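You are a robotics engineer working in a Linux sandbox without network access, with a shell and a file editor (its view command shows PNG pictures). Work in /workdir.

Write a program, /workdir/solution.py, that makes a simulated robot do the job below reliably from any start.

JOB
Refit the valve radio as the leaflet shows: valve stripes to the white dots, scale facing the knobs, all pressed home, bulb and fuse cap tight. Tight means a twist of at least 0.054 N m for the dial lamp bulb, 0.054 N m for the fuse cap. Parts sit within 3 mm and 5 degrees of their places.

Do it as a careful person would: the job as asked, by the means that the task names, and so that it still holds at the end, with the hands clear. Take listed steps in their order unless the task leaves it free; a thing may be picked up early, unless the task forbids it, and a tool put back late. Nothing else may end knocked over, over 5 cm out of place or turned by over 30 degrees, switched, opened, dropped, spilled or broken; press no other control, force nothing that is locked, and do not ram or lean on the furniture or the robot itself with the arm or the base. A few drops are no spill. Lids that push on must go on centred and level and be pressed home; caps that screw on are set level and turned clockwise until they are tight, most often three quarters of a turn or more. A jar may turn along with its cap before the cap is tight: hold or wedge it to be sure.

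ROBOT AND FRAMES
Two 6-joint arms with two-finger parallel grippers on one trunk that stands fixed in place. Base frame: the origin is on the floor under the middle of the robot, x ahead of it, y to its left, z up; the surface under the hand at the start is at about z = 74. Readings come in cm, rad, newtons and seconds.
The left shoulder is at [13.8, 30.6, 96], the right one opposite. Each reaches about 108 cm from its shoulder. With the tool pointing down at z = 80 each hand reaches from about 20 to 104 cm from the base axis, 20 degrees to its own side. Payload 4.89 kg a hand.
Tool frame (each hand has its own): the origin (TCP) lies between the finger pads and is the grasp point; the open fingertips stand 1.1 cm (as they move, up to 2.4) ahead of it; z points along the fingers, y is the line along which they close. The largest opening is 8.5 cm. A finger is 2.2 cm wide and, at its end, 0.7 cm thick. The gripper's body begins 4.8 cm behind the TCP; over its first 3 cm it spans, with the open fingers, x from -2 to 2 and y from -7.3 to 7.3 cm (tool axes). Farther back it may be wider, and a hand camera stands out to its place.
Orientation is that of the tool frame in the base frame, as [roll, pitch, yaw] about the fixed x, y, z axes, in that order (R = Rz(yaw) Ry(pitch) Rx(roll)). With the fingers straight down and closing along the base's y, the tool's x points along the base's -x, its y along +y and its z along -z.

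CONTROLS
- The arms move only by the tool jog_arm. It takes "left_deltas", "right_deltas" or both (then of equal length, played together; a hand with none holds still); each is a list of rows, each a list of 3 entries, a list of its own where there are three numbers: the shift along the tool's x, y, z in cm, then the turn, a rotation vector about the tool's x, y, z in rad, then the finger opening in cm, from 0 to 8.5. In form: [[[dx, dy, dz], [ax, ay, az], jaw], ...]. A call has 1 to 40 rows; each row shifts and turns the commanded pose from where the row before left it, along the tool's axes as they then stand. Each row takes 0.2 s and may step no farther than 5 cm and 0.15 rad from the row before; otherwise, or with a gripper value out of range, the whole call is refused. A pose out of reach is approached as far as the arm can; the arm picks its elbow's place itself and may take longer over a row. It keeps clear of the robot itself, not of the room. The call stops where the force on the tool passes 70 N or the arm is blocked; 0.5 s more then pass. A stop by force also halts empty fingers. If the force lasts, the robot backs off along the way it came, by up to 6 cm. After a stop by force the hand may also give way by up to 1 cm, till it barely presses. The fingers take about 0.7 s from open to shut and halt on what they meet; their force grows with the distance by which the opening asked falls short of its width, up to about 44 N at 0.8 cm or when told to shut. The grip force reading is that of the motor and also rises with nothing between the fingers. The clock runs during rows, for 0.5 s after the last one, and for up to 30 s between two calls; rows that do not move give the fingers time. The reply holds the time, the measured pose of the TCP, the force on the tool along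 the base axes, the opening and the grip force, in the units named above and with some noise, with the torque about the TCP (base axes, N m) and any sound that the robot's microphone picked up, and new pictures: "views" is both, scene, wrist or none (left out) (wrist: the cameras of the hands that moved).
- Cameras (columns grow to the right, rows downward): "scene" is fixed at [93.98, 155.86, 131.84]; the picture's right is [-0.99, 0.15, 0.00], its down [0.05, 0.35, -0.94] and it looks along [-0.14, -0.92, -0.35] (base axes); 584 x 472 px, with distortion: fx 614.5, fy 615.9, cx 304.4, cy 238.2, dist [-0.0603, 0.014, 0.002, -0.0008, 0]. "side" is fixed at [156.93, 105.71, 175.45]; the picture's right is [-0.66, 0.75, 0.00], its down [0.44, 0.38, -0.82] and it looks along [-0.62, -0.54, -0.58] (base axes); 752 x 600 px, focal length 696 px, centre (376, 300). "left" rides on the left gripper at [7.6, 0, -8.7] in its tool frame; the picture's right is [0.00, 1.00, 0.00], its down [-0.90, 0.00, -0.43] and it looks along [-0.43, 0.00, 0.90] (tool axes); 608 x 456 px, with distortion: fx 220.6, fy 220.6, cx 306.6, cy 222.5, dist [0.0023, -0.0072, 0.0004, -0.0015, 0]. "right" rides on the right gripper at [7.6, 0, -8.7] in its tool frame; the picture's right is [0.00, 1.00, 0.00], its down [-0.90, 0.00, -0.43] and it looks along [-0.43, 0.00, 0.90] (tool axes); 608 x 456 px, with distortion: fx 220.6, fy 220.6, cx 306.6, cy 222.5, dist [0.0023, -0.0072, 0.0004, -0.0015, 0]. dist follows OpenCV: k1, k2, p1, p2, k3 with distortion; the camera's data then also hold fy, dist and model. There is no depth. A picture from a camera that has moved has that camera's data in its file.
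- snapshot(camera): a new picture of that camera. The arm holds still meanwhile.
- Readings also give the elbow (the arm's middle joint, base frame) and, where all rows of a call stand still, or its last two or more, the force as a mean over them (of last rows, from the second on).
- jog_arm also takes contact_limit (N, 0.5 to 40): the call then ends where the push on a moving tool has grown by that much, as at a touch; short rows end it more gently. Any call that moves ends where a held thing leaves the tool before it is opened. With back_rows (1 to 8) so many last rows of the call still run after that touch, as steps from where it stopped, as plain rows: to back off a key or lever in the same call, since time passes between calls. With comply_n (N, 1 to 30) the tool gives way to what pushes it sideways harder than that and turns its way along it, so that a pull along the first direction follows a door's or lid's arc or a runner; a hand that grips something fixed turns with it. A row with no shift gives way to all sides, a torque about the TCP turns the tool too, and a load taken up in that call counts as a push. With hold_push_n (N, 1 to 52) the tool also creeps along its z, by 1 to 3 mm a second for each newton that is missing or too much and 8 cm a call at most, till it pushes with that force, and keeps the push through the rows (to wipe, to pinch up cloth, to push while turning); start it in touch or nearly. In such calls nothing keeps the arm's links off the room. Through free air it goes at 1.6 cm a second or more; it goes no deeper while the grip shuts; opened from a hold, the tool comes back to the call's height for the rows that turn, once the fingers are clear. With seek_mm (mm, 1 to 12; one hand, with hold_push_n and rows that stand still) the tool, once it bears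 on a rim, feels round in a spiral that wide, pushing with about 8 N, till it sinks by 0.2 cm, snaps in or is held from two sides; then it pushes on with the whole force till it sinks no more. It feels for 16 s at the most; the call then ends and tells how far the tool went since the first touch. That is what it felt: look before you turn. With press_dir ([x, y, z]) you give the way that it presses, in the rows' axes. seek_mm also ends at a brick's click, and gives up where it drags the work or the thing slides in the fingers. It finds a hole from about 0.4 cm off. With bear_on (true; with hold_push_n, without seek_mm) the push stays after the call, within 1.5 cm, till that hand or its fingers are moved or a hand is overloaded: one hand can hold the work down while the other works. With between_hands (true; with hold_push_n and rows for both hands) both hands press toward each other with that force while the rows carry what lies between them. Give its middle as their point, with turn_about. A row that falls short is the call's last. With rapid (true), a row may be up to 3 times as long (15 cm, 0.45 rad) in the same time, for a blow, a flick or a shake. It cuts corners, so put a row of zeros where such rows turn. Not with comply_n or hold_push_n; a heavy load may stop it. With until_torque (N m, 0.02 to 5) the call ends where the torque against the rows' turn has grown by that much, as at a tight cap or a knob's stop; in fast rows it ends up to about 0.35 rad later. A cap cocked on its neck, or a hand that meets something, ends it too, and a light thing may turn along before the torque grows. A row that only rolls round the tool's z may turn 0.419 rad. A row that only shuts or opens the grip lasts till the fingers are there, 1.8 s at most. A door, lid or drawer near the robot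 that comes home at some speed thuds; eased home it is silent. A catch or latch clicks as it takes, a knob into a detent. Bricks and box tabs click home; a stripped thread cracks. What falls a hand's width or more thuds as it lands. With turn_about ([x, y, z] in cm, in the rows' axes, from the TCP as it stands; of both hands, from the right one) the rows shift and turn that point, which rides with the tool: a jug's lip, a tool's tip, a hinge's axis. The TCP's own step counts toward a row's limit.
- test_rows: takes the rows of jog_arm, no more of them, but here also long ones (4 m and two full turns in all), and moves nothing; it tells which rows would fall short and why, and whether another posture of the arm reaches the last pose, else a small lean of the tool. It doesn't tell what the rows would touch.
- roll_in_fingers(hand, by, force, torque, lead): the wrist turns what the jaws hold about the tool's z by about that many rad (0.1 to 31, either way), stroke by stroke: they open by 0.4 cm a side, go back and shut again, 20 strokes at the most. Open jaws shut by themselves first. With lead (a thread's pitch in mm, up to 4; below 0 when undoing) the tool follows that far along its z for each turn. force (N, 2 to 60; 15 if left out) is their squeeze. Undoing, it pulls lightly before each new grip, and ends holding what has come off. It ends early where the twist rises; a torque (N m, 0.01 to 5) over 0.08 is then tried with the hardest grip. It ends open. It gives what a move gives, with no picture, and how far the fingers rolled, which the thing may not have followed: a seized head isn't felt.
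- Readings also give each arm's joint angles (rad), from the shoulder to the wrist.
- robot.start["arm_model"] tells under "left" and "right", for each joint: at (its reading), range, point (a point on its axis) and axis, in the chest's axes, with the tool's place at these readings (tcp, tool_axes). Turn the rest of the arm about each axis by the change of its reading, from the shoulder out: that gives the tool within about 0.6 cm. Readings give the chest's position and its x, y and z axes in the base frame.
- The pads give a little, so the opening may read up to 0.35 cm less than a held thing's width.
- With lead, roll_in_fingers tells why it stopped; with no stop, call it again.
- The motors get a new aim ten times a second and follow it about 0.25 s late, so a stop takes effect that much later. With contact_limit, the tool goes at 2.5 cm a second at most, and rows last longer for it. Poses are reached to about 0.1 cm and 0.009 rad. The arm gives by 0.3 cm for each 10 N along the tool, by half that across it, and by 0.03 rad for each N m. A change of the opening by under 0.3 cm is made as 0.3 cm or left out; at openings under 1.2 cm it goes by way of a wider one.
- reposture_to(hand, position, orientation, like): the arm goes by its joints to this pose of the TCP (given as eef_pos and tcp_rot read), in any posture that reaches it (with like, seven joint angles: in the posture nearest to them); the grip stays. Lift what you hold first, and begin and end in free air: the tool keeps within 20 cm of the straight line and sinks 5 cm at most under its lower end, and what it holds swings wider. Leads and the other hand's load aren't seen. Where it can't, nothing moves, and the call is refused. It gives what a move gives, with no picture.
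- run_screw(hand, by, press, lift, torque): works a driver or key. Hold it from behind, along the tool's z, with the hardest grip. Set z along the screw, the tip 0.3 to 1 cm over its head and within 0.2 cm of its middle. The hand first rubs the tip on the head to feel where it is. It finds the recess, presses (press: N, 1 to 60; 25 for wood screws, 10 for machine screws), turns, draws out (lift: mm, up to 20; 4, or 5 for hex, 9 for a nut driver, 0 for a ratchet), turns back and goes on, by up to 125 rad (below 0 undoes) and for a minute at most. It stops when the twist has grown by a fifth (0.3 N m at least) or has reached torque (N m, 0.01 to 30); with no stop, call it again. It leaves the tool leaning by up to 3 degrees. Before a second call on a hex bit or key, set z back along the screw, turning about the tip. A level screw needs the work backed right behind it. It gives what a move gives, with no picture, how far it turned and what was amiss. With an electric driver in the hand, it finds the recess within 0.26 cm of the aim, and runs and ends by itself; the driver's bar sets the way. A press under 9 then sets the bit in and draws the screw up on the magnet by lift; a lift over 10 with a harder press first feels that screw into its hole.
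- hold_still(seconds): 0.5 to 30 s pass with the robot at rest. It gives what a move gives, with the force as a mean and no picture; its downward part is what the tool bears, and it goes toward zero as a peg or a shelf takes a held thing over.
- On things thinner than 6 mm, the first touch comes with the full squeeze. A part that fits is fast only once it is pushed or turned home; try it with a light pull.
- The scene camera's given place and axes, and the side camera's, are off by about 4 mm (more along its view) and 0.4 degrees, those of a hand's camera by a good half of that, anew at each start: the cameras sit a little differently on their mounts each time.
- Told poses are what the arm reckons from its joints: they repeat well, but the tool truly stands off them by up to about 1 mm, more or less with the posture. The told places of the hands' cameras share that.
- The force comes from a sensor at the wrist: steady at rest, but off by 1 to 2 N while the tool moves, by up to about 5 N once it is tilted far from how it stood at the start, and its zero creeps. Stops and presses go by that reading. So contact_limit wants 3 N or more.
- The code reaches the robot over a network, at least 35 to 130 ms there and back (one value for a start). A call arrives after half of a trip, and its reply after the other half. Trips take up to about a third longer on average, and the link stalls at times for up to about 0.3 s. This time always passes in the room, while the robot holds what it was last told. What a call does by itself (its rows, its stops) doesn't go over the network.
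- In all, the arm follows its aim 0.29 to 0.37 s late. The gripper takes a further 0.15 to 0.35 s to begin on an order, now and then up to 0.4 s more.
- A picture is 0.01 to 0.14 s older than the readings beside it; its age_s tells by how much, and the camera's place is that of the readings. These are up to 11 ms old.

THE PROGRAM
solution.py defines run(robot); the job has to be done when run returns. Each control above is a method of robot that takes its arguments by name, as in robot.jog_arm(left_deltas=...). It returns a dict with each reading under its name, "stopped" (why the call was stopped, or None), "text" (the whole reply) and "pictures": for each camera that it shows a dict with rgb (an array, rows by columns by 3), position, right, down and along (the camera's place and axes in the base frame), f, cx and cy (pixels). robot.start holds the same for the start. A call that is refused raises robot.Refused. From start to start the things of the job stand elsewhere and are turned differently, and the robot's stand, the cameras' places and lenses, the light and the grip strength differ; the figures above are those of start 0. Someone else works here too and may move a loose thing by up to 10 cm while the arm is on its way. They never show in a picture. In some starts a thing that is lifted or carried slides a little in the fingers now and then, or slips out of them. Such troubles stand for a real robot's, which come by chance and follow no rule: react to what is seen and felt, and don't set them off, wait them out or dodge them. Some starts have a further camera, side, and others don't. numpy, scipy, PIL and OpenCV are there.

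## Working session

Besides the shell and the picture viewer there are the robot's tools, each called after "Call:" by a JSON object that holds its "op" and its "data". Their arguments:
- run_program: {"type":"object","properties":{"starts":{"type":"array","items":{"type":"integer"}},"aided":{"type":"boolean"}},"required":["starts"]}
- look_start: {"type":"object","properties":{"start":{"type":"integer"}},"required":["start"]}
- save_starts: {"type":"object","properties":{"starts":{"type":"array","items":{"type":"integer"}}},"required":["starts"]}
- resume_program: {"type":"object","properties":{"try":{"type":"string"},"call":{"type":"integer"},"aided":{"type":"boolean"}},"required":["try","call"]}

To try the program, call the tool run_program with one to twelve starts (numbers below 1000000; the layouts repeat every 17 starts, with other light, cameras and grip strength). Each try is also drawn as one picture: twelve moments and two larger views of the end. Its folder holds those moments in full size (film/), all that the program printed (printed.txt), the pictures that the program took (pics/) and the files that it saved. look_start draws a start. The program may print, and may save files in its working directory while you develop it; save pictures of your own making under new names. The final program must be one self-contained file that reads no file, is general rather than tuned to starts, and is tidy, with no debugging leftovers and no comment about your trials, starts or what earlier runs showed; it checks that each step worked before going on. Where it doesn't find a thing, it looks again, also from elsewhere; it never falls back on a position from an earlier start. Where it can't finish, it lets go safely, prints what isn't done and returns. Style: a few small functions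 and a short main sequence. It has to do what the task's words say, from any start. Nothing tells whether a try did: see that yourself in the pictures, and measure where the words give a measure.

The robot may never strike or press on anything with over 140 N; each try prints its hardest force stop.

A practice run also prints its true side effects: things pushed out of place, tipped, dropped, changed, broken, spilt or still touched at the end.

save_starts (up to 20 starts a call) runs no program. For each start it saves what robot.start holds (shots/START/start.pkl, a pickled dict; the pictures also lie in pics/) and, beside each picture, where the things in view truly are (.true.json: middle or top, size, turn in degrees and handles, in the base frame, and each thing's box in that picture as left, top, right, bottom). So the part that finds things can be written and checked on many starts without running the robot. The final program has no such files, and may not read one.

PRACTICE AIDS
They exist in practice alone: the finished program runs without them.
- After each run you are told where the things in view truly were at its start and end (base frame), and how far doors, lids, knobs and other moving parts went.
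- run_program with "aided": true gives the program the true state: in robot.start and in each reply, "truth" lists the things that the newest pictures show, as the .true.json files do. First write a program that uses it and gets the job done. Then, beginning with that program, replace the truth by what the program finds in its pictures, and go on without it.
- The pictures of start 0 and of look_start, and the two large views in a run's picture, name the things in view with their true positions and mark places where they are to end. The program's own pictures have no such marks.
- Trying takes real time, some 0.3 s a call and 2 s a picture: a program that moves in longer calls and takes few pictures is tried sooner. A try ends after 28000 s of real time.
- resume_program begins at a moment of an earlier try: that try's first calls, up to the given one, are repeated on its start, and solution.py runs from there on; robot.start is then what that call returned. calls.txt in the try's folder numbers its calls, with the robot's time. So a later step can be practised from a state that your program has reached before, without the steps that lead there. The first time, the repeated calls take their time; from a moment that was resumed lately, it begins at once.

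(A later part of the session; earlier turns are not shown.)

```bash
cd /workdir && cat src/45_finding.py src/50_solids.py src/55_planning.py
```

```text
# ---------------------------------------------------------------- finding parts

def lying(kind, x, y, z, yaw, roll=0.0):
    """The pose of a part that lies with its middle at (x, y, z) and its top toward yaw; at roll 0 its -y side is down."""
    return flat(x, y, z, yaw) @ turn(Y * np.pi / 2) @ turn(Z * (np.pi / 2 + roll)) @ shift(z=-kind.height / 2)


def middle_of(kind, T):
    return apply(T, Z * kind.height / 2)


def is_upright(T):
    return T[2, 2] > 0.9


def lying_look(kind, z):
    width, length, look = 2 * min(kind.half), kind.height, []
    for materials, low, high in kind.bands:
        inside = area((low + high - length) / 2, 0, max(high - low - 0.7, 0.4), max(width - 0.9, 0.4))
        look.append((materials, z, inside, 1 / len(kind.bands)))
        if materials != METAL:
            look.append((materials, z, border((low + high - length) / 2, 0, high - low + 1.6, 2 * max(kind.half) + 1.4), -1 / len(kind.bands)))
    return look + [("brass gold wood", z, area(0.6 - length / 2, 0, 0.6, 1.4), 0.25 * bool(kind.pins))]


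def standing_look(kind, foot):
    rounds = [(materials, round(foot + kind.height - 0.4), radius) for materials, radius in kind.top]
    rounds += [(materials, round(foot + (low + high) / 2), min(kind.half) / 2) for materials, low, high in kind.bands[:1]]
    return ([(materials, z, disc(0, 0, radius), 1 / len(rounds)) for materials, z, radius in rounds]
            + [(materials, z, disc(0, 0, max(kind.half) + 1), -1 / len(rounds)) for materials, z, _ in rounds])


def likeness(views, kind, T):
    """How much the pictures show the part's materials where it would be: the mean, held down by its worst piece."""
    skins = [(materials, disc(0, 0, radius) + Z * (kind.height - 0.1), Z) for materials, radius in kind.top]
    for materials, low, high in kind.bands:
        normals = lathe([(0, 1)] * 4)
        skins.append((materials, normals * (*kind.half, 0) + Z * np.repeat(np.linspace(low + 0.4, high - 0.4, 4), 32)[:, None], normals))
    sums = np.zeros((len(skins), 2))
    for view in views:
        eye = apply(inverse(T), view.camera[:3, 3])
        for row, (materials, points, normals) in zip(sums, skins):
            pixels = view.project(apply(T, points))
            weights = (dot(unit(eye - points), normals) - 0.4).clip(0) * view.shows(pixels) / len(points)
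            row += weights @ odds_of(colour_odds(view.tones(pixels)), materials), weights.sum()
    seen = sums[sums[:, 1] > 0.01]
    odds = seen[:, 0] / seen[:, 1]
    return (odds.mean() + odds.min()) / 2 if len(odds) else float(not skins)


def best_views(views, point, count):
    """The views that show the point nearest and most from above."""
    showing = [view for view in views if view.shows(view.project(point + 2 * corners(*[(-1, 1)] * 3))).mean() > 0.6]
    return sorted(showing, key=lambda view: np.linalg.norm((view.camera[:3, 3] - point) * [1.4, 1.4, 1]))[:count]


def refit(views, kind, T, solids=()):
    """Refines the pose of a resting part, and rates it from 0 to 1."""
    middle = middle_of(kind, T)
    views = best_views(views, middle, 3)
    if not views:
        return T, 0.0
    centre = shift(*middle)
    place = lambda n, view=None: nudged(centre, n) @ inverse(centre) @ T
    n, share = fit_edges(views, kind.pieces, place, (1.0, 1.0, 0.3), (6, 3.5, 2, 2), solids)
    return place(n), share * likeness(views, kind, place(n))


def guesses(chart, kind, floor):
    """Rough poses of the part wherever the chart looks like it. floor(points) gives the level that a part rests on there."""
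    levels = floor(plane_points(np.eye(4), chart.xs, chart.ys))
    found = []
    for level in np.unique(levels[np.isfinite(levels)]):
        allowed = levels == level
        for half, roll in {kind.half[0]: np.pi / 2, kind.half[1]: 0.0}.items() if kind.bands else ():
            look = lying_look(kind, round(2 * (level + (1.4 if kind.square else 1) * half)) / 2)
            found += [(score, lying(kind, x, y, level + half, yaw, roll)) for score, x, y, yaw in chart.match(look, compass(24), 3, 2.5, allowed)]
        if kind.top or kind.bands:
            found += [(score - 0.1, shift(x, y, level)) for score, x, y, _ in chart.match(standing_look(kind, level), [0], 2, 2.5, allowed)]
    return [T for score, T in sorted(found, key=lambda item: -item[0])[:5] if score > 0.15]


def turned_round(kind, T):
    """The other poses that have nearly the same coloured body."""
    if is_upright(T):
        return [T @ turn(Z * a) for a in (0.4, 0.8, 1.2, 1.6, 2.0, 2.4, 2.8)[:7 if kind.symmetry == 2 else 3]] if kind.square and kind.pins else []
    if not kind.bands or len(kind.bands) > 1 and kind.bands[1][0] != METAL:
        return []
    centre = shift(*apply(T, Z * sum(kind.bands[0][1:]) / 2))
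    return [centre @ turn(Z * a) @ inverse(centre) @ T for a in compass(8 if kind.bands[0][2] < 5 else 2)[1:]]


def rated(views, kind, poses, solids=()):
    """(rating, refined pose) for the poses that look at all like the part, the best first."""
    found = []
    for T in poses:
        if likeness(best_views(views, middle_of(kind, T), 3), kind, T) > 0.15:
            fits = [refit(views, kind, other, solids) for other in [T] + turned_round(kind, T)]
            found.append(max(fits, key=lambda fit: fit[1])[::-1])
    return sorted(found, key=lambda item: -item[0])


def stripe_roll(views, T, solids=()):
    """The turn about a valve's axis that brings its -y side to the white stripe, or None if no view shows the stripe."""
    angles = compass(180)
    normals = np.stack([np.sin(angles), -np.cos(angles), 0 * angles], -1)
    points = 1.43 * normals + np.array([1.7, 2.0, 2.3, 2.6])[:, None, None] * Z
    best = (0.25, None)
    for view in views:
        pixels, rays = view.project(apply(T, points)), unit(apply(inverse(T), view.camera[:3, 3]) - points)
        facing = dot(rays, normals)
        seen = (facing > 0.2) & (facing < 0.93) & view.shows(pixels) & in_sight(view, apply(T, points).reshape(-1, 3), solids).reshape(facing.shape)
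        tones = view.tones(pixels)
        light = cv2.blur(tones[..., 0] - abs(tones[..., 1:]).sum(-1) / 2, (3, 1))
        ridge = (light - np.maximum(np.roll(light, 6, 1), np.roll(light, -6, 1))) * seen
        ridge = np.sort(ridge, 0)[:3].mean(0)
        best = max(best, (ridge.max(), angles[ridge.argmax()]), key=lambda item: item[0])
    return best[1]


def pin_roll(views, kind, T):
    """The turn about a round part's axis at which its pins meet the most edges, or None if they hardly show."""
    scores, rolls = [], compass(48)[:48 // kind.symmetry]
    for roll in rolls:
        score = 0.0
        for view in views:
            points, normals = outline(view, kind.pieces, T @ turn(Z * roll), 1.5)
            on_pins = (points[:, 2] < PIN - 0.1) & (np.hypot(*points[:, :2].T) < 1.1)
            pixels = view.project(apply(T @ turn(Z * roll), points[on_pins]))
            edges, weights = nearest_edges(view, pixels, normals[on_pins], 2)
            score += (weights * np.exp(-dot(edges - pixels, normals[on_pins]) ** 2) - 0.35).sum()
        scores.append(score)
    return rolls[np.argmax(scores)] if max(scores) > 4 else None


# ---------------------------------------------------------------- what the hand must keep clear of

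HOVER = 6.0


def block(T, x, y, z, rounding=0.0):
    """A box with these spans in the frame T, its upright edges rounded."""
    spans = np.array([x, y, z], float)
    return T @ shift(*spans.mean(1)), np.ptp(spans, axis=1) / 2, rounding


def post(T, x, y, radius, top):
    return block(T, (x - radius, x + radius), (y - radius, y + radius), (0, top), radius)


def slab(T, width, depth):
    """A flat thing that rests on the table and has its top's middle at T."""
    return block(T, (-width / 2, width / 2), (-depth / 2, depth / 2), (TABLE_Z - 2 - T[2, 3], 0))


def body(kind, T):
    x, y = np.maximum(kind.half, 1.42) if len(kind.bands) > 1 else kind.half
    return block(T, (-x, x), (-y, y), (0, kind.height), 0 if kind.square else x)


def deck_solids(deck):
    return ([slab(deck, 35, 22.5), block(deck, (-16.2, -10.1), (1.9, 8.5), (0, 5.1)), post(deck, *FUSE_HOLDER, 1.0, 2.0),
             post(deck, *LAMP_HOLDER, 0.7, 2.1)] + [post(deck, *shaft, 0.7, 1.4) for shaft in SHAFTS]
            + [post(deck, VALVE_X[name], VALVE_Y, 1.75, 1.0) for name in ("mixer", "amplifier")]
            + [block(deck, (x - 0.55, x + 0.55), (9.25, 10.75), (0, 4.4)) for x in (-6.8, 12.8)])


def distances(solids, points, reach=8.0):
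    """The signed distance from each point to the nearest solid; right only up to reach."""
    cloud = np.ascontiguousarray(points.reshape(-1, 3).T, np.float32)
    nearest = np.minimum(cloud[2] - TABLE_Z, reach)
    low, high = cloud.min(1, initial=1e3) - reach, cloud.max(1, initial=-1e3) + reach
    for T, half, rounding in solids:
        extent = abs(T[:3, :3]) @ half
        if (T[:3, 3] + extent > low).all() and (T[:3, 3] - extent < high).all():
            local = inverse(T).astype(np.float32)
            x, y, z = abs(local[:3, :3] @ cloud + local[:3, 3:]) - np.float32(half - (rounding, rounding, 0))[:, None]
            side = np.sqrt(x.clip(0) ** 2 + y.clip(0) ** 2) + np.maximum(x, y).clip(None, 0) - np.float32(rounding)
            nearest = np.minimum(nearest, np.sqrt(side.clip(0) ** 2 + z.clip(0) ** 2) + np.maximum(side, z).clip(None, 0))
    return nearest.reshape(points.shape[:-1])


def finger_balls(opening):
    """Rows of x, y, z and radius in the tool frame that cover the two fingers' ends."""
    y, tip = opening / 2, fingertip(opening)
    points = np.r_[corners((-1.1, 1.1), (y, y + 0.72), tip - np.array([0, 0.5, 1.1, 1.9, 2.8, 3.7])),
                   corners((0,), (y, y + 0.72), (tip,)), corners((-0.8, 0.8), (y + 1.38,), tip - np.array([0.6, 1.2, 2.0, 3.0]))]
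    return np.c_[np.r_[points, points * [1, -1, 1]], np.full(2 * len(points), 0.06)]


def hand_balls(opening):
    """The same for the rest of the gripper, with a margin."""
    y, tip = opening / 2, fingertip(opening)
    links = [(x, *place, 1.05) for x, start, end in ((1.05, (y + 0.75, tip - 4.5), (1.4, -8.4)), (0.5, (y + 2.55, tip - 5.1), (6.1, -7.4)))
             for place in np.linspace(start, end, 4)]
    half = np.array(links + [(0.5, 2.0, -7.6, 1.7), (0.5, 0, -7.6, 1.7), (0, 4.0, -9.5, 2.2)])
    return np.concatenate([half * (a, b, 1, 1) for a in (1, -1) for b in (1, -1)]
                          + [[(8.4, 0, -10.2, 2.8), (5, 0, -11.3, 2.3), (-3.6, 0, -10.2, 2.6), (0, 0, -11.8, 4.3), (0, 0, -15.5, 4.6),
                              (0, 0, -19.5, 5.2)]])


def gripper_balls(opening):
    return np.r_[finger_balls(opening), hand_balls(opening)]


def part_balls(kind, T):
    """Balls that cover a part at T."""
    radius = min(kind.half) * (1.4 if kind.square else 1.1) + 0.2
    along = lambda low, high: np.linspace(low, high, int((high - low) / 1.5) + 2)
    across = along(-kind.half[0], kind.half[0]) if kind.half[0] > radius else (0,)
    centres = corners(across, (0,), along(min(radius, kind.height / 2), max(kind.height - radius, kind.height / 2)))
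    return np.c_[apply(T, centres), np.full(len(centres), radius)]


def clearance(solids, tools, balls):
    """For a stack of tool poses, how far the balls stay from the solids."""
    centres = balls[:, :3] @ tools[:, :3, :3].transpose(0, 2, 1) + tools[:, None, :3, 3]
    return (distances(solids, centres) - balls[:, 3]).min(1)


def arm_clearance(solids, side, tools):
    """The same for wrist and forearm; below zero also where a pose is out of reach."""
    joints, reachable = backward(side, tools)
    elbow, end, first, second = forward(side, joints)[1]
    centres = np.stack([second, first, end] + [end + (elbow - end) * k for k in (0.25, 0.5)], 1)
    return np.where(reachable, distances(solids, centres).min(1) - 7.0, -1.0)


def way_out(tools):
    """The steepest way up along which the pads slide off what is between them."""
    return unit(Z - tools[..., :3, 1] * tools[..., 2, 1, None])


def backed_off(tools, distance):
    moved = tools.copy()
    moved[..., :3, 3] += way_out(tools) * distance
    return moved


def approach_clearance(solids, side, tools, balls):
    """The least clearance on the way down to each pose."""
    least = np.minimum(arm_clearance(solids, side, tools), arm_clearance(solids, side, backed_off(tools, HOVER)))
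    for distance in (0, 0.8, 2.0, 4.0, HOVER):
        open_ones = least > 0
        least[open_ones] = np.minimum(least[open_ones], clearance(solids, backed_off(tools[open_ones], distance), balls))
    return least


# ---------------------------------------------------------------- choosing grasps

@dataclass(eq=False)
class Part:
    name: str
    place: tuple  # on the deck
    home: float  # the height of its foot over the deck once it is in
    depth: float  # how far it goes down from where a miss would stop it
    free: float  # how far above home it is clear of its seat
    push: float  # the force that it may take, in N
    T: np.ndarray = None  # its pose, while it is found and not in the hand
    roll_known: bool = False
    fitted: bool = False

    @property
    def kind(self):
        return KINDS[self.name]

    @property
    def middle(self):
        return middle_of(self.kind, self.T)


@dataclass(eq=False)
class Grasp:
    hold: np.ndarray  # the tool's pose in the part's frame
    width: float
    slack: float  # room on each side while the fingers come and go
    cost: float
    firm: bool  # good for pushing the part home
    goal: np.ndarray = None  # where the part is to go


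def contact_length(kind, axis, hold):
    """How long a stretch of the part the pads bear on."""
    tip, (low, high) = fingertip(2 * kind.half[axis]), kind.grip
    across = np.arange(0.1 - min(kind.half[1 - axis], 1.5), min(kind.half[1 - axis], 1.5), 0.2) if kind.square else (-0.2, 0, 0.2)
    along = np.arange(low - 0.55, high, 0.1)
    x, _, ahead = apply(inverse(hold), corners(across, (0,), along)).T
    covered = ((abs(x) < 1.1) & (ahead < tip) & (ahead > tip - 3.7)).reshape(-1, len(along)).sum(0) >= 3
    on_base = len(kind.bands) > 1 and covered[along < low].any()
    return 0.0 if on_base else 0.1 * covered[along > low].sum()


@functools.lru_cache(None)
def holds(kind, axis):
    """Tool poses that close along y on a part half[axis] thick, with their cost, firmness and family."""
    width, found = 2 * kind.half[axis], []
    wanted = min(2.6, 0.8 * np.ptp(kind.grip))
    for tilt, camera in itertools.product((0, 15, 30, 40, 50, 60, 75, 90, 110, 130, 145), (0, 1)):
        places = itertools.product(np.linspace(*kind.grip, 7), (-1.3, -1.0, -0.6, -0.3, 0.0, 0.25, 0.45, 0.7, 1.1, 1.9))
        for z, depth in places if tilt else [(z, 0) for z in np.arange(*kind.grip, 0.2)]:
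            hold = shift(z=z) @ turn(Y * np.radians(tilt)) @ turn(X * np.pi) @ turn(Z * np.pi * camera) @ shift(z=depth - fingertip(width))
            length, lowest = contact_length(kind, axis, hold), apply(hold, finger_balls(width)[:, :3])[:, 2].min()
            cost = 3 * max(0, 1 - length / wanted) - 0.1 * length + 0.8 * min(tilt / 57, 1.6) ** 2 + 0.03 * lowest + 0.1 * abs(hold[0, 3])
            if length > 0.45:
                found.append((hold, cost, length > 0.55 * wanted and tilt <= 60, 1000 * tilt + 100 * camera + int(12 * lowest / kind.height + 20)))
    columns = [np.array(column) for column in zip(*found)]
    palm = hand_balls(width)
    free = clearance([body(kind, shift(z=100))], shift(z=100) @ columns[0], palm[abs(palm[:, 1]) < 1]) > 0
    return [column[free] for column in columns]


def rolls(part):
    """The turns about the part's axis at which the fingers may close on it, each with the axis of its thickness there."""
    if part.kind.square:
        return [(0, 1), (np.pi, 1)] + [(np.pi / 2, 0), (-np.pi / 2, 0)] * (part.kind.half[0] < 4)
    if is_upright(part.T):
        return [(roll, 1) for roll in compass(24)]
    return [(np.arctan2(part.T[2, 1], part.T[2, 0]) + np.radians(lean), 1) for lean in (0, -10, 10, -20, 20)]


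def grasps(solids, side, part):
    """The ways to take the part where it is."""
    found = []
    for roll, axis in rolls(part):
        stack, costs, firm, family = holds(part.kind, axis)
        stack, width = turn(Z * roll) @ stack, 2 * part.kind.half[axis]
        tools = part.T @ stack
        usable = (tools[:, 2, 2] < -0.45) & (abs(tools[:, 2, 1]) < 0.4) & backward(side, tools)[1]
        usable[usable] = clearance(solids, tools[usable], finger_balls(width + 0.4)[::6]) > 0
        left, best = np.flatnonzero(usable), {}
        for slack, penalty in ((0.7, 0.0), (0.4, 0.3), (0.2, 1.2)):
            room = approach_clearance(solids, side, tools[left], gripper_balls(width + 2 * slack))
            for i, free in zip(left[room > 0], room[room > 0]):
                cost = costs[i] + penalty + (tools[i, 2, 1] / 0.35) ** 2 + 4 * max(0, 0.2 - free)
                if family[i] not in best or cost < best[family[i]].cost:
                    best[family[i]] = Grasp(stack[i], width, slack, cost, firm[i])
            left = left[room < 0.1]
        found += best.values()
    return found


def pairings(solids, side, options, goals, goal_costs=0.0):
    """The grasps, each with a goal at which the hand has room to let go, the best first."""
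    if not options or not len(goals):
        return
    tools = (np.array(goals)[None] @ np.array([grasp.hold for grasp in options])[:, None]).reshape(-1, 4, 4)
    joints, reachable = backward(side, tools)
    costs = (np.array([grasp.cost for grasp in options])[:, None] + goal_costs + np.zeros(len(goals))).ravel()
    costs = costs + 0.05 * joints[:, 5] ** 2 + 2 * (0.6 - joints[:, 2]).clip(0)
    order = [i for i in np.argsort(costs) if reachable[i] and tools[i, 2, 2] < -0.45]
    for first in range(0, min(len(order), 6000), 300):
        batch = np.array(order[first:first + 300])
        widths = np.array([options[i // len(goals)].width for i in batch])
        room = np.zeros(len(batch))
        for width in set(widths):
            room[widths == width] = approach_clearance(solids, side, tools[batch[widths == width]], gripper_balls(width + 0.8))
        totals = costs[batch] + 2 * (0.5 - room).clip(0)
        for k in np.argsort(totals):
            if room[k] > 0:
                yield replace(options[batch[k] // len(goals)], goal=goals[batch[k] % len(goals)], cost=totals[k])
```

```bash
cd /workdir && cat src/60_bench.py src/65_looking.py
```

```text
# ---------------------------------------------------------------- what is known about the bench

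def leaflet_parts():
    """The parts in the leaflet's order."""
    plugged = lambda name, place: Part(name, place, -1.25, 1.25, 1.65, 26)
    return ([plugged("aerial", (-15.0, 9.5)), Part("scale", (3.0, 10.0), 0.0, 4.3, 4.9, 26)]
            + [plugged("coil can", PLATES[1]), plugged("coil can", PLATES[2]), plugged("capacitor", PLATES[0])]
            + [Part("bulb", LAMP_HOLDER, 2.0, 0.8, 0.8, 2.5)]
            + [plugged(name, (VALVE_X[name], VALVE_Y)) for name in ("detector", "output", "rectifier", "mixer", "amplifier")]
            + [Part("screening can", (VALVE_X[name], VALVE_Y), 0.05, 1.0, 6.6, 26) for name in ("mixer", "amplifier")]
            + [Part("fuse", FUSE_HOLDER, 0.2, 1.8, 2.3, 3), plugged("plug", (-7.5, -8.0))]
            + [Part("fuse cap", FUSE_HOLDER, 1.9, 1.5, 2.0, 2.5)] + [Part("knob", shaft, 0.3, 1.1, 1.6, 26) for shaft in SHAFTS])


FIXTURES = {"deck": (DECK_LOOK, DECK_MARKS, DECK_Z, 35.0, 22.5), "rack": (RACK_LOOK, RACK_MARKS, RACK_Z, 18.0, 30.0),
            "tray": (TRAY_LOOK, TRAY_MARKS, TRAY_Z, 18.0, 30.0), "spare": (SPARE_LOOK, SPARE_MARKS, TRAY_Z, 15.0, 28.0),
            "leaflet": (LEAFLET_LOOK, LEAFLET_MARKS, TABLE_Z, 42.0, 0.1)}
SEARCH_ORDER = ("capacitor", "plug", "mixer", "detector", "coil can", "output", "amplifier", "rectifier", "knob", "screening can",
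                "bulb", "fuse cap", "aerial", "scale", "fuse")


class Bench:
    """The poses of the fixtures (the spare tray belongs to another job), of the parts and of what the hand carries."""

    def __init__(self, hand):
        self.hand, self.parts, self.frames = hand, leaflet_parts(), {}
        self.bystanders, self.rim = [], None
        self.load, self.grasp = None, None

    def solids(self, *without):
        found = self.bystanders + [body(part.kind, part.T) for part in self.parts if part.T is not None and part not in without]
        for name, T in self.frames.items():
            if name == "leaflet":
                found.append(block(T @ LEAFLET_SHEET, (-21.5, 21.5), (0, 30.5), (-3, 0.5)))
            else:
                found += deck_solids(T) if name == "deck" else [slab(T, *FIXTURES[name][3:])]
        return found

    def covers(self, name, points, margin=0.0):
        local = abs(apply(inverse(self.frames[name]), points))
        return (local[..., 0] < FIXTURES[name][3] / 2 + margin) & (local[..., 1] < FIXTURES[name][4] / 2 + margin)

    def floor(self, points):
        """The level on which a part would rest at each point; not a number where none can be."""
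        levels = np.full(points.shape[:-1], TABLE_Z)
        for name in set(self.frames) - {"leaflet"}:
            levels[self.covers(name, points)] = np.nan if name == "spare" else FIXTURES[name][2]
        local = apply(inverse(self.frames["leaflet"]), points)
        return np.where((abs(local[..., 0]) < 21) & (local[..., 1] > 0) & (local[..., 1] < 30), np.nan, levels)

    def on_table(self, point):
        """Whether the point lies among the things that the table was seen to bear."""
        return cv2.pointPolygonTest(self.rim, tuple(map(float, point[:2])), True) > -0.3

    def stands(self, part):
        """The poses in which the trays hold such a part, and the one in which it stands on its seat."""
        rack, tray = self.frames["rack"], self.frames["tray"]
        places = {"knob": KNOB_PLACES, "screening can": CAN_PLACES, "fuse cap": [CAP_PLACE]}.get(part.name, [])
        holes = [AERIAL_HOLE] if part.name == "aerial" else RACK_HOLES + [PLUG_HOLE] * (part.name == "plug") if part.kind.pins else []
        sunk = {"fuse": [shift(*FUSE_PLACE, -1.4)], "bulb": [shift(*BULB_HOLE, -0.9)],
                "scale": [flat(*SCALE_PLACE, 0, -np.pi / 2)]}.get(part.name, [])
        return [rack @ shift(*hole, -PIN) for hole in holes] + [tray @ T for T in sunk + [shift(*place, 0) for place in places]]

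    def seats(self, part):
        return [self.frames["deck"] @ flat(*part.place, part.home, roll) for roll in compass(part.kind.symmetry or 24)]

    def has_room(self, part, T, squeeze=0.8):
        """Whether the part could be at T without lying in the other things, its support aside."""
        radius = min(part.kind.half)
        axis = apply(T, np.outer(np.linspace(min(PIN + radius, part.kind.height / 2), part.kind.height - radius, 5), Z))
        return distances(self.solids(part), axis + Z * (1.5 * is_upright(T))).min() > radius - squeeze

    def find_fixtures(self, chart, names):
        points = plane_points(np.eye(4), chart.xs, chart.ys)
        for name in names:
            look, marks, z = FIXTURES[name][:3]
            allowed = ~np.any([self.covers(other, points, 5) for other in set(self.frames) - {name}] + [points[..., 2] > 0], 0)
            if name == "spare":
                allowed &= self.covers("rack", points, 20)
            score, x, y, yaw = chart.match(look, compass(90), allowed=allowed)[0]
            T, share = fit_flat(chart.views, marks, flat(x, y, z, yaw))
            if score > (0.25 if name == "leaflet" else 0.55):
                self.frames[name] = T

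    def find_bystanders(self, chart):
        """Whatever stands on the spare tray."""
        if "spare" in self.frames:
            points = plane_points(np.eye(4), chart.xs, chart.ys)
            taken = (chart.odds(TRAY_Z + 1, "wood") < 0.4) & self.covers("spare", points, -2.0)
            for contour in cv2.findContours(taken.astype(np.uint8), cv2.RETR_EXTERNAL, cv2.CHAIN_APPROX_NONE)[0]:
                middle, size, angle = cv2.minAreaRect(points[contour[:, 0, 1], contour[:, 0, 0], :2].astype(np.float32))
                x, y = np.array(size) / 2 + 0.3
                if len(contour) > 8:
                    self.bystanders.append(block(flat(*middle, TRAY_Z, np.radians(angle)), (-x, x), (-y, y), (0, 6), 0.7 * min(x, y)))

    def track(self, view):
        """Brings the near fixtures' poses in line with a new picture."""
        solids = self.solids()
        if self.load:
            solids.append(body(self.load.kind, view.tool @ inverse(self.grasp.hold)))
        for name in set(self.frames) - {"leaflet"}:
            if self.covers(name, view.tool[:3, 3], 7):
                T, share = fit_flat([view], FIXTURES[name][1], self.frames[name], (5, 3, 2, 2), solids, (0.1, 0.1, 0.004))
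                if share > 0.5:
                    for part in self.parts:
                        if part.fitted and name == "deck":
                            part.T = T @ inverse(self.frames[name]) @ part.T
                    self.frames[name] = T

    def find_part(self, part, chart, least=0.2):
        """Looks for the part all over the chart; tells whether it is there."""
        near = lambda T: chart.xs[0] < T[0, 3] < chart.xs[-1] and chart.ys[0] < T[1, 3] < chart.ys[-1]
        expected = [T for T in self.stands(part) + [part.T] if T is not None and near(T)]
        best = (least, None)
        for poses, trust in ((expected, 1.0), (guesses(chart, part.kind, self.floor), 0.9)):
            for rating, T in rated(chart.views, part.kind, [T for T in poses if self.has_room(part, T, 1.2)], self.solids(part)):
                if trust < 1 and (is_upright(T) or self.floor(T[:3, 3]) != TABLE_Z):
                    rating *= 0.75
                if rating * trust > best[0] and self.has_room(part, T):
                    best = (rating * trust, T)
        if best[1] is None or part.T is None or gap(part.T, best[1])[0] > 0.5 or gap(part.T, best[1])[1] > 0.3:
            part.roll_known = False
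        part.T = best[1]
        return part.T is not None


# ---------------------------------------------------------------- getting about and looking

def swing(side, A, B, step=4.5):
    """Poses from A (left out) to B with all joints turning evenly."""
    start, end = backward(side, np.array([A, B]))[0]
    along = lambda count: list(forward(side, np.linspace(start, end, count + 1))[0])
    rough = along(12)
    distance, angle = np.max([gap(P, Q) for P, Q in zip(rough, rough[1:])], 0)
    return along(int(12.5 * max(distance / step, angle * 32 / step)) + 1)[1:-1] + [B]


def travel(bench, goal):
    """Moves the hand to the goal by the lowest way that keeps it and its load clear."""
    hand, solids = bench.hand, bench.solids()
    balls = gripper_balls(hand.opening if bench.load else max(hand.jaw, hand.opening))
    if bench.load:
        balls = np.r_[balls, part_balls(bench.load.kind, inverse(bench.grasp.hold))]
    for height, inward in itertools.product((0, 86, 90, 94, 98, 103, 110, 118), (0, 0.3, 0.8)):
        A, B = (shift(*max(0, height - T[2, 3]) * (Z + inward * unit((shoulder(hand.side) - T[:3, 3]) * (1, 1, 0)))) @ T
                for T in (hand.tool, goal))
        legs = lambda step: [between(hand.tool, A, step), swing(hand.side, A, B, step), between(B, goal, step)]
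        if not backward(hand.side, np.array([A, B]))[1].all():
            continue
        path = np.array([hand.tool] + sum(legs(1.5), []))
        room = np.minimum(clearance(solids, path, balls), arm_clearance(solids, hand.side, path) + 1.2)
        run = 0.2 * np.r_[0, np.cumsum(np.linalg.norm(np.diff(path[:, :3, 3], axis=0), axis=1))]
        if (room >= np.minimum(1.2, np.minimum(room[0] + run, room[-1] + run[-1] - run) - 0.15)).all():
            if not hand.play([T for leg in legs(4.5) for T in leg + leg[-1:] * (len(leg) > 1)]):
                raise Trouble(f"the arm was stopped on its way ({hand.stopped})")
            return
    raise Trouble("there is no clear way for the arm")


def look_at(bench, point, offset):
    """Takes a picture of the point from about point + offset."""
    hand, eye = bench.hand, point + offset
    outward = unit((eye - shoulder(hand.side)) * (1, 1, 0))
    choices = list(itertools.product((0, 2, 4, 7, 11, 16, 22), (0, 4, 9), np.radians((0, 20, 35, 50)), compass(12)))
    tools = np.array([shift(*eye - back * outward + up * Z) @ turn(np.cross(outward, Z) * tilt) @ turn(Z * yaw) @ turn(X * np.pi)
                      for back, up, tilt, yaw in choices]) @ shift(*-CAMERA[:3, 3])
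    x, y, z = (inverse(tools @ CAMERA) @ np.r_[point, 1])[:, :3].T
    joints = backward(hand.side, np.r_[tools, [hand.tool]])[0]
    costs = (np.array([back + 0.7 * up for back, up, _, _ in choices]) + 5 * np.hypot(x / z, y / z + 0.25)
             + 1.2 * abs(joints[:-1] - joints[-1]).max(1))
    usable = (abs(x) < 0.6 * z) & (y > -0.6 * z) & (y < 0.05 * z) & (arm_clearance(bench.solids(), hand.side, tools) > 0.5)
    usable[usable] = clearance(bench.solids(), tools[usable], gripper_balls(8.5)) > 1.5
    if not usable.any():
        raise Trouble("the camera can't get there")
    hand.jaw = 8.5
    travel(bench, tools[np.flatnonzero(usable)[costs[usable].argmin()]])
    return hand.look()


def overview(hands):
    """Finds the radio from high up, and gives the bench with the arm that is nearer to it. The other arm is put aside."""
    bench, views = Bench(hands[0]), []
    for x, y in ((48, 24), (60, 45), (35, 50)):
        for hand in hands:
            hand.line(shift(z=max(0, 120 - hand.tool[2, 3])) @ hand.tool)
            hand.play(swing(hand.side, hand.tool, aimed((x, y * hand.side, 120), -Z, -X)) + [aimed((x, y * hand.side, 120), -Z, -X)])
            views.append(hand.look())
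            hand.grey = bench_grey([view for view in views if view.hand is hand])
        bench.find_fixtures(Chart(views, (70, 0), 85, 0.5), ("deck", "rack", "tray", "leaflet"))
        if len(bench.frames) == 4:
            bench.hand, idle = sorted(hands, key=lambda hand: np.linalg.norm(bench.frames["rack"][:3, 3] - shoulder(hand.side)))
            idle.play(swing(idle.side, idle.tool, aimed((28, 48 * idle.side, 115), -Z, -X)))
            return bench
    raise Trouble("the radio, its trays and its leaflet are not all in sight")


def calibrate(bench):
    """Finds how the camera sits on the hand, from three differently turned looks at the deck."""
    hand, deck, views = bench.hand, bench.frames["deck"], []
    inward = unit((shoulder(hand.side) - deck[:3, 3]) * (1, 1, 0))
    for yaw in (-1.7, 0, 1.7):
        tools = np.array([aimed(deck[:3, 3] + inward * back + Z * (13 + back), -Z, apply(turn(Z * yaw), inward)) for back in range(0, 20, 2)])
        room = np.minimum(clearance(bench.solids(), tools, gripper_balls(8.5)), arm_clearance(bench.solids(), hand.side, tools))
        travel(bench, tools[np.argmax(room > 3)])
        views.append(hand.look())
    mount = lambda n: shift(*n[3:6]) @ turn(n[6:9])
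    place = lambda n, view: view.told @ inverse(mount(n)) @ inverse(view.told) @ nudged(deck, n)
    n, share = fit_edges(views, DECK_MARKS, place, (1, 1, 0.3, 0.3, 0.3, 0.3, 0.005, 0.005, 0.005), (14, 10, 7, 4, 2.5, 2, 2))
    if share < 0.7:
        raise Trouble("the deck does not show clearly enough to measure the camera by it")
    hand.mount, bench.frames["deck"] = mount(n), nudged(deck, n)


def survey(bench, height=36.0):
    """Looks all round the fixtures and finds the parts that are missing."""
    spots = (("tray", 0, 0), ("deck", 12, 14), ("deck", 12, -14), ("deck", -12, 0), ("rack", 12, -13), ("rack", -9, -10),
             ("rack", -9, 14), ("rack", 10, 17))
    views = [look_at(bench, apply(bench.frames[name], (x, y, 0)), Z * (height - 3)) for name, x, y in spots]
    bench.hand.grey = bench_grey(views)
    chart = Chart(views, bench.frames["deck"][:3, 3], 60, 1 / 3)
    if bench.rim is None:
        bench.find_fixtures(chart, ("rack", "tray", "leaflet", "spare"))
        bench.find_bystanders(chart)
    for part in sorted(bench.parts, key=lambda part: SEARCH_ORDER.index(part.name)):
        if part.T is None and part is not bench.load:
            bench.find_part(part, chart)
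    feet = [apply(T, patch(0, 0, *FIXTURES[name][3:])) for name, T in bench.frames.items()]
    bench.rim = cv2.convexHull(np.float32(np.vstack(feet + [part.middle for part in bench.parts if part.T is not None])[:, :2]))


def search(bench, part, last_seen):
    """Finds a part that is not where it was: near that place first, then all over the bench."""
    part.T = None
    if last_seen is not None:
        middle = np.r_[last_seen[:2], TRAY_Z]
        views = [look_at(bench, middle + offset, Z * 26) for offset in (6 * Y, -6 * Y)]
        if bench.find_part(part, Chart(views, middle, 22, 1 / 3), 0.3):
            return
    for height in (36.0, 28.0):
        survey(bench, height)
        if part.T is not None:
            return
    raise Trouble("it is nowhere to be seen")


def note_roll(bench, part, views):
    """Reads the roll of a round pinned part from its stripe or its pins."""
    kind = part.kind
    if kind.square or not kind.symmetry:
        part.roll_known = True
    elif is_upright(part.T) == (kind.symmetry == 1):
        roll = stripe_roll(views, part.T, bench.solids(part)) if kind.symmetry == 1 else pin_roll(views, kind, part.T)
        if roll is not None:
            part.T, part.roll_known = part.T @ turn(Z * roll), True


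def inspect(bench, part):
    """Finds the part's pose, and those of its neighbours, from close by; gives the pictures."""
    for _ in range(3):
        if part.T is None:
            search(bench, part, None)
        middle = part.middle
        side = unit((shoulder(bench.hand.side) - middle) * (1, 1, 0))
        if is_upright(part.T) and len(part.kind.bands) > 1 and part.roll_known:
            side = -part.T[:3, 1]
        views = [look_at(bench, middle, Z * 15 + 11 * side if is_upright(part.T) else Z * 18)]
        bench.track(views[0])
        if not bench.find_part(part, Chart(views, middle, 13, 0.25), 0.3):
            search(bench, part, middle)
        elif np.linalg.norm(part.middle - middle) < 2.5:
            break
    else:
        raise Trouble("it does not show clearly")
    note_roll(bench, part, views)
    for angle in (1.7, -1.7, np.pi) * (is_upright(part.T) and len(part.kind.bands) > 1):
        if not part.roll_known:
            views.append(look_at(bench, part.middle, Z * 15 + 11 * apply(turn(Z * angle), side)))
            part.T = refit(views, part.kind, part.T, bench.solids(part))[0]
            note_roll(bench, part, views)
    for other in bench.parts:
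        if other.T is not None and other is not part and not other.fitted and np.linalg.norm(other.middle - part.middle) < 11:
            T, rating = refit(views, other.kind, other.T, bench.solids(other))
            other.T = T if rating > 0.4 else other.T
    return views
```

```bash
cd /workdir && cat src/70_handling.py src/80_main.py
```

```text
# ---------------------------------------------------------------- deciding where a part goes next

def seat_move(bench, part, options):
    """The best of the grasps with which the part can go straight into its seat."""
    if part.kind.symmetry and not part.roll_known:
        return None
    if len(part.kind.bands) > 1:
        options = [replace(grasp, cost=grasp.cost + grasp.hold[1, 0]) for grasp in options if grasp.hold[2, 2] < -0.9]
    return next(pairings(bench.solids(part), bench.hand.side, [grasp for grasp in options if grasp.firm], bench.seats(part)), None)


def staging_move(bench, part, options, goals, onward, away=None):
    """The best move to one of the goals from which onward() finds a further move."""
    side = bench.hand.side
    goals = [T for T in goals if bench.has_room(part, T, -0.8) and (away is None or np.linalg.norm(T[:3, 3] - away) > 12)]
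    costs = np.array([0.2 * max(0, np.linalg.norm((T[:3, 3] - shoulder(side))[:2]) - 82) for T in goals])
    tried = []
    for move in pairings(bench.solids(part), side, options, goals, costs):
        if not any(move.goal is T for T in tried):
            tried.append(move.goal)
            there = replace(part, T=move.goal, roll_known=True)
            if onward(there, grasps(bench.solids(part), side, there)):
                return move
            if len(tried) > 12:
                break
    return None


def hole_move(bench, part, options, away=None):
    """The same for standing the part in a hole of the rack."""
    holes = [T @ turn(Z * roll) for T in bench.stands(part) for roll in compass(12)] if part.kind.pins else []
    if part.name == "capacitor" and not part.roll_known and part.T is not None:
        options = [grasp for grasp in options if shows_pins(grasp)] or options
    onward = lambda there, further: with_part_at(part, there.T, lambda: seat_move(bench, there, further))
    return staging_move(bench, part, options, holes, onward, away)


def with_part_at(part, T, action):
    before, part.T = part.T, None
    try:
        return action()
    finally:
        part.T = before


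def shows_pins(grasp):
    eye = apply(grasp.hold, CAMERA[:3, 3])
    return np.hypot(eye[0], eye[1]) > 1.6 * eye[2]


def rest_move(bench, part, options, T, away=None):
    """The same for laying the part, now at T, on the rack, turned about the upright only."""
    kind, rack = part.kind, bench.frames["rack"]
    lowest = min(apply(pose(rotation=T[:3, :3]), piece - Z * kind.height / 2)[:, 2].min() for piece in kind.pieces)
    resting = shift(z=-lowest) @ pose(rotation=T[:3, :3]) @ shift(z=-kind.height / 2)
    goals = [rack @ flat(x, y, 0, yaw) @ resting for x, y in RACK_FLATS for yaw in compass(12)]

    def onward(there, further):
        return with_part_at(part, there.T, lambda: seat_move(bench, there, further) or hole_move(bench, there, further))

    return staging_move(bench, part, options, goals, onward, away)


def next_move(bench, part, options, T, away=None):
    """The grasp and goal that bring the part nearest to its seat, and whether that goal is the seat."""
    move = seat_move(bench, part, options) if away is None else None
    return move or hole_move(bench, part, options, away) or rest_move(bench, part, options, T, away), move is not None


# ---------------------------------------------------------------- picking and placing

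def pick(bench, part, grasp, views):
    hand = bench.hand
    hand.jaw = grasp.width + 2 * grasp.slack
    travel(bench, backed_off(part.T @ grasp.hold, HOVER))
    view = hand.look()
    bench.track(view)
    T, rating = refit(views + [view], part.kind, part.T, bench.solids(part))
    if best_views([view], part.middle, 1) and likeness([view], part.kind, T) < 0.15 or gap(T, part.T)[0] > 0.6:
        raise Trouble("it is no longer where it was")
    tool = T @ grasp.hold
    hand.line(backed_off(tool, HOVER - 1), rest=1)
    hand.settle(backed_off(tool, HOVER - 1))
    if not hand.play(between(hand.tool, backed_off(tool, 1.5), 0.5) + between(backed_off(tool, 1.5), tool, 0.25), contact_limit=6):
        raise Trouble("the fingers met something on their way down")
    hand.settle(tool)
    hand.grip(grasp.width - 1.2)
    if abs(hand.opening - grasp.width) > 0.4:
        hand.grip(grasp.width + 2 * grasp.slack)
        raise Trouble("the fingers did not close on it")
    bench.load, bench.grasp, part.T = part, replace(grasp, width=hand.opening), None
    hand.play(between(hand.tool, shift(z=1.6) @ tool, 0.5) + between(shift(z=1.6) @ tool, shift(z=HOVER) @ tool, 2.0))
    check_load(bench)


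def check_load(bench):
    if bench.hand.opening < bench.grasp.width - 0.35:
        raise Trouble("it slipped out of the fingers")


def measure_load(bench):
    """Corrects the hold, and the near fixtures, by a picture."""
    hand, part, grasp = bench.hand, bench.load, bench.grasp
    view, kind = hand.look(), part.kind
    check_load(bench)
    start = view.tool @ inverse(grasp.hold)
    pivot = view.tool @ shift(z=fingertip(grasp.width) - 1)
    spins = 0.1 * (kind.symmetry > 0 and not kind.square and shows_pins(grasp)) + 1e-4
    place = lambda n, view=None: pivot @ shift(n[0], 0, n[1]) @ turn(Y * n[2]) @ inverse(pivot) @ start @ turn(Z * n[3])
    n, share = fit_edges([view], kind.pieces, place, (0.03, 0.03, 0.01, spins), (4, 2.5, 2, 2))
    T = place(n)
    if kind.symmetry and not kind.square:
        roll = pin_roll([view], kind, T) if shows_pins(grasp) else stripe_roll([view], T) if kind.symmetry == 1 else None
        if roll is not None:
            T, part.roll_known = T @ turn(Z * roll), True
    grasp.hold = inverse(T) @ view.tool
    bench.track(view)


def let_go(bench):
    hand, part, grasp = bench.hand, bench.load, bench.grasp
    part.T, bench.load = hand.tool @ inverse(grasp.hold), None
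    hand.grip(grasp.width + 0.8)
    hand.play(between(hand.tool, backed_off(hand.tool, 1.5), 0.75) + between(backed_off(hand.tool, 1.5), backed_off(hand.tool, HOVER), 2.5))


def ease_down(hand, home, depth, push):
    """Lowers the tool toward the height home, giving way sideways. Only once the part is well in does it push hard.

    Gives the height over home at which it ends."""
    hand.rest()
    zero = hand.force
    for _ in range(40):
        force, height = hand.force - zero, hand.tool[2, 3] - home
        limit = push if height < depth - 0.45 else min(push + 2, 7)
        if force[2] > limit or height < -0.7:
            break
        sideways = (0.012 * force * (abs(force) > 0.8)).clip(-0.1, 0.1)[:2]
        if force[2] < 1.5 and height > 0.5:
            hand.line(shift(*sideways, max(0.1 - height, -2.5)) @ hand.tool, 0.2 if height > 2 else 0.12, contact_limit=3)
        else:
            hand.line(shift(*sideways, -np.clip(0.025 * (limit + 1 - force[2]), 0.08, 0.22)) @ hand.tool, rest=1)
    hand.line(shift(z=0.022 * max(0, force[2] - 2)) @ hand.tool)
    return height


def set_in(bench, goal, depth, free, push):
    """Feels the held part into the place at goal, trying round it if it lands on the rim."""
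    hand = bench.hand
    for radius, angle in [(0, 0)] + [(r, a + r) for r, count in ((0.2, 6), (0.38, 10)) for a in compass(count)]:
        tool = shift(*radius * heading(angle)) @ goal @ bench.grasp.hold
        hand.line(shift(z=free) @ tool, 1.5, rest=1)
        hand.settle(shift(z=free) @ tool)
        height = ease_down(hand, tool[2, 3], depth, push)
        check_load(bench)
        if -0.45 < height < min(0.35, depth - 0.45):
            return
        hand.line(shift(z=free - height) @ hand.tool, 0.5)
        if height < depth - 0.45:
            break
    raise Trouble("it did not go in")


def deliver(bench, move, to_seat, away=None):
    """Takes the held part to the move's goal, or to a better one if it turns out to sit otherwise in the fingers."""
    part, solids = bench.load, bench.solids()
    for _ in range(3):
        frame = "deck" if to_seat else "rack"
        depth, free, push = (part.depth, part.free, part.push) if to_seat else (PIN, PIN + 0.4, 3) if is_upright(move.goal) else (1, 0.6, 2)
        local = inverse(bench.frames[frame]) @ move.goal
        travel(bench, shift(z=free + 1.2) @ move.goal @ bench.grasp.hold)
        measure_load(bench)
        goal = bench.frames[frame] @ local
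        if not to_seat or part.kind.symmetry == 0:
            goal = goal @ turn(Z * yaw_of(move.hold @ inverse(bench.grasp.hold)))
        tool = goal @ bench.grasp.hold
        better = not to_seat and away is None and seat_move(bench, part, [bench.grasp])
        if not better and gap(tool, bench.hand.tool)[1] < 0.3 and approach_clearance(solids, bench.hand.side, tool[None], gripper_balls(move.width + 0.6))[0] > -0.1:
            set_in(bench, goal, depth, free, push)
            let_go(bench)
            return to_seat
        move, to_seat = next_move(bench, part, [bench.grasp], goal, away)
        if move is None:
            break
    raise Trouble("there is no place to which this hold can take it")


# ---------------------------------------------------------------- freeing a part that can't be grasped

def drag_tools(bench, part, start, stroke):
    """A pose in which the shut fingertips bear on the lying part's top, and which stays clear over the stroke."""
    kind, side = part.kind, bench.hand.side
    point = apply(start, Z * (kind.height / 2 + (0.6 if len(kind.bands) < 2 else -0.6) * bool(kind.pins)))
    point[2] = 2 * point[2] - bench.floor(point)
    if not kind.square and abs(unit(stroke) @ start[:3, 2]) < 0.5:
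        point -= unit(stroke) * min(0.5, np.linalg.norm(stroke) / 4)
    choices = list(itertools.product(np.radians((0, 15, 30, 40, 50)), compass(24), (0, np.pi)))
    tools = np.array([shift(*point) @ turn(Z * yaw) @ turn(Y * -tilt) @ turn(X * np.pi) @ shift(1.1 * (tilt > 0), 0, -fingertip(0)) @ turn(Z * camera)
                      for tilt, yaw, camera in choices])
    room = np.min([approach_clearance(bench.solids(part), side, shift(*stroke * k - 0.15 * Z) @ tools, gripper_balls(0)) for k in (0, 0.5, 1)], 0)
    costs = np.array([tilt for tilt, _, _ in choices]) + 0.3 * abs(tools[:, :3, 1] @ start[:3, 2]) + (0.5 - room).clip(0)
    costs += 0.03 * backward(side, tools)[0][:, 5] ** 2
    return tools[np.where(room > 0, costs, np.inf).argmin()] if (room > 0).any() else None


def drag_plan(bench, part):
    """The first stroke of the shortest drag, along or across the part, after which it can be grasped."""
    along = unit(part.T[:3, 2] * (1, 1, 0))
    across, solids = np.cross(Z, along), bench.solids(part)
    steps = itertools.product((0, 0.8, -0.8, 1.5, -1.5, 2.5, -2.5, 4, -4), (0, *(s * d for d in (1.5, 3, 5, 7, 10, 13, 17, 22) for s in (1, -1))))
    plans = [legs for a, b in sorted(steps, key=lambda step: 2.5 * abs(step[0]) + abs(step[1]))[1:]
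             for legs in ([[a * across, b * along], [b * along, a * across]] if a and b else [[a * across + b * along]])]
    gearing = lambda leg: 1 if part.kind.square or abs(leg @ along) > 0.1 else 2
    for legs in plans:
        stops = [shift(*offset) @ part.T for offset in np.cumsum([0 * Z] + legs, 0)]
        way = [T for A, B in zip(stops, stops[1:]) for T in between(A, B, 1.5)]
        if bench.on_table(middle_of(part.kind, stops[-1])) and all(bench.has_room(part, T, 0.3) for T in way):
            if any(grasp.slack > 0.3 for grasp in grasps(solids, bench.hand.side, replace(part, T=stops[-1]))):
                strokes = [leg * gearing(leg) * min(1, 1.6 / np.linalg.norm(leg)) ** (gearing(leg) - 1) for leg in legs]
                tools = [drag_tools(bench, part, T, stroke) for T, stroke in zip(stops, strokes)]
                if all(tool is not None for tool in tools):
                    return tools[0], strokes[0], strokes[0] / gearing(legs[0])
    return None


def drag(bench, part, tool, stroke, result):
    hand = bench.hand
    hand.jaw = 0.0
    travel(bench, shift(z=3) @ tool)
    hand.line(shift(z=0.6) @ tool, 1.0, rest=1)
    if hand.line(shift(z=-0.5) @ tool, 0.1, contact_limit=3):
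        raise Trouble("the fingertips did not find it")
    end = shift(*stroke) @ hand.tool
    hand.play([hand.tool] * 3 + between(hand.tool, end, max(0.2, np.linalg.norm(stroke) / 30)) + [end] * 2,
              hold_push_n=4, press_dir=(-hand.tool[2, :3]).tolist())
    part.T, part.roll_known = shift(*result) @ part.T, False
    hand.play(between(hand.tool, shift(z=0.6) @ hand.tool, 0.2) + [shift(z=3) @ hand.tool])


def advance(bench, part, away=None):
    """Handles the part once: drags it free, clears a neighbour away or carries it on. Tells whether it is in its seat."""
    views = inspect(bench, part)
    move, to_seat = next_move(bench, part, grasps(bench.solids(part), bench.hand.side, part), part.T, away)
    if move:
        pick(bench, part, move, views)
        return deliver(bench, move, to_seat, away)
    plan = None if is_upright(part.T) else drag_plan(bench, part)
    if plan:
        drag(bench, part, *plan)
        return False
    others = [other for other in bench.parts if other is not part and other.T is not None and not other.fitted]
    nearest = min(others, key=lambda other: distances([body(other.kind, other.T)], part.middle[None], 20)[0], default=None)
    if away is not None or nearest is None or np.linalg.norm(nearest.middle - part.middle) > 14:
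        raise Trouble("the fingers can't get at it")
    advance(bench, nearest, part.middle)
    return False


# ---------------------------------------------------------------- screwing and the main sequence

def screw_tight(bench, part):
    """Screws in the part that rests on its holder, and ends with a measured twist."""
    hand, kind = bench.hand, part.kind
    width, balls = 2 * kind.half[0], gripper_balls(2 * kind.half[0] + 1.0)
    tools = np.array([bench.seats(part)[0] @ shift(z=kind.grip[1] - 0.9 + fingertip(width)) @ turn(X * np.pi) @ turn(Z * yaw) for yaw in compass(24)])
    room = np.min([approach_clearance(bench.solids(*[other for other in bench.parts if other.place == part.place]), hand.side, tools @ turn(Z * roll), balls[len(finger_balls(0)):]) for roll in np.linspace(-0.1, 1.7, 10)], 0)
    tool = tools[room.argmax()]
    hand.jaw = width + 1.4
    travel(bench, shift(z=HOVER) @ tool)
    view = hand.look()
    if likeness([view], kind, bench.seats(part)[0]) < 0.15:
        raise Trouble("it does not stand on its holder")
    hand.line(tool, 1.0, rest=1, contact_limit=6)
    hand.settle(tool)
    for _ in range(4):
        hand.read(hand.robot.roll_in_fingers(hand=hand.name, by=8, force=20, torque=0.07, lead=2))
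        if hand.stopped:
            break
    hand.rest()
    zero = hand.torque[2]
    hand.grip(width - 0.3)
    for _ in range(40):
        hand.play([hand.tool @ turn(Z * 0.03)] * 2)
        if hand.torque[2] - zero > 0.085:
            break
    tight = hand.torque[2] - zero > 0.085 and tool[2, 3] - hand.tool[2, 3] > 0.3
    hand.grip(width + 1.0)
    hand.line(shift(z=HOVER) @ hand.tool, 2.0)
    if not tight:
        raise Trouble("it did not get tight")


def recover(bench):
    """Gets the hand empty and clear after a step went wrong."""
    hand, part = bench.hand, bench.load
    if part and hand.opening > bench.grasp.width - 0.35:
        T = hand.tool @ inverse(bench.grasp.hold)
        move = hole_move(bench, part, [bench.grasp]) or rest_move(bench, part, [bench.grasp], T)
        if move:
            deliver(bench, move, False, away=np.zeros(3))
            return
    bench.load = None
    hand.line(backed_off(hand.tool, max(0.0, 86 - hand.tool[2, 3])), 1.5)
    if part:
        search(bench, part, hand.tool[:3, 3])


def fit(bench, part):
    for _ in range(14):
        try:
            if advance(bench, part):
                if part.name in ("bulb", "fuse cap"):
                    screw_tight(bench, part)
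                part.fitted = True
                return
        except Trouble as trouble:
            print(f"{part.name}: {trouble}; trying again")
            recover(bench)
    raise Trouble(f"the {part.name} could not be fitted")


def run(robot):
    bench = None
    try:
        bench = overview([Hand(robot, "left"), Hand(robot, "right")])
        calibrate(bench)
        survey(bench)
        for part in bench.parts:
            fit(bench, part)
    except Trouble as trouble:
        print(f"Stopped: {trouble}.")
    if bench:
        bench.hand.line(shift(z=max(0.0, 100 - bench.hand.tool[2, 3])) @ bench.hand.tool)
        print("Not fitted:", ", ".join(part.name for part in bench.parts if not part.fitted) or "nothing")
```

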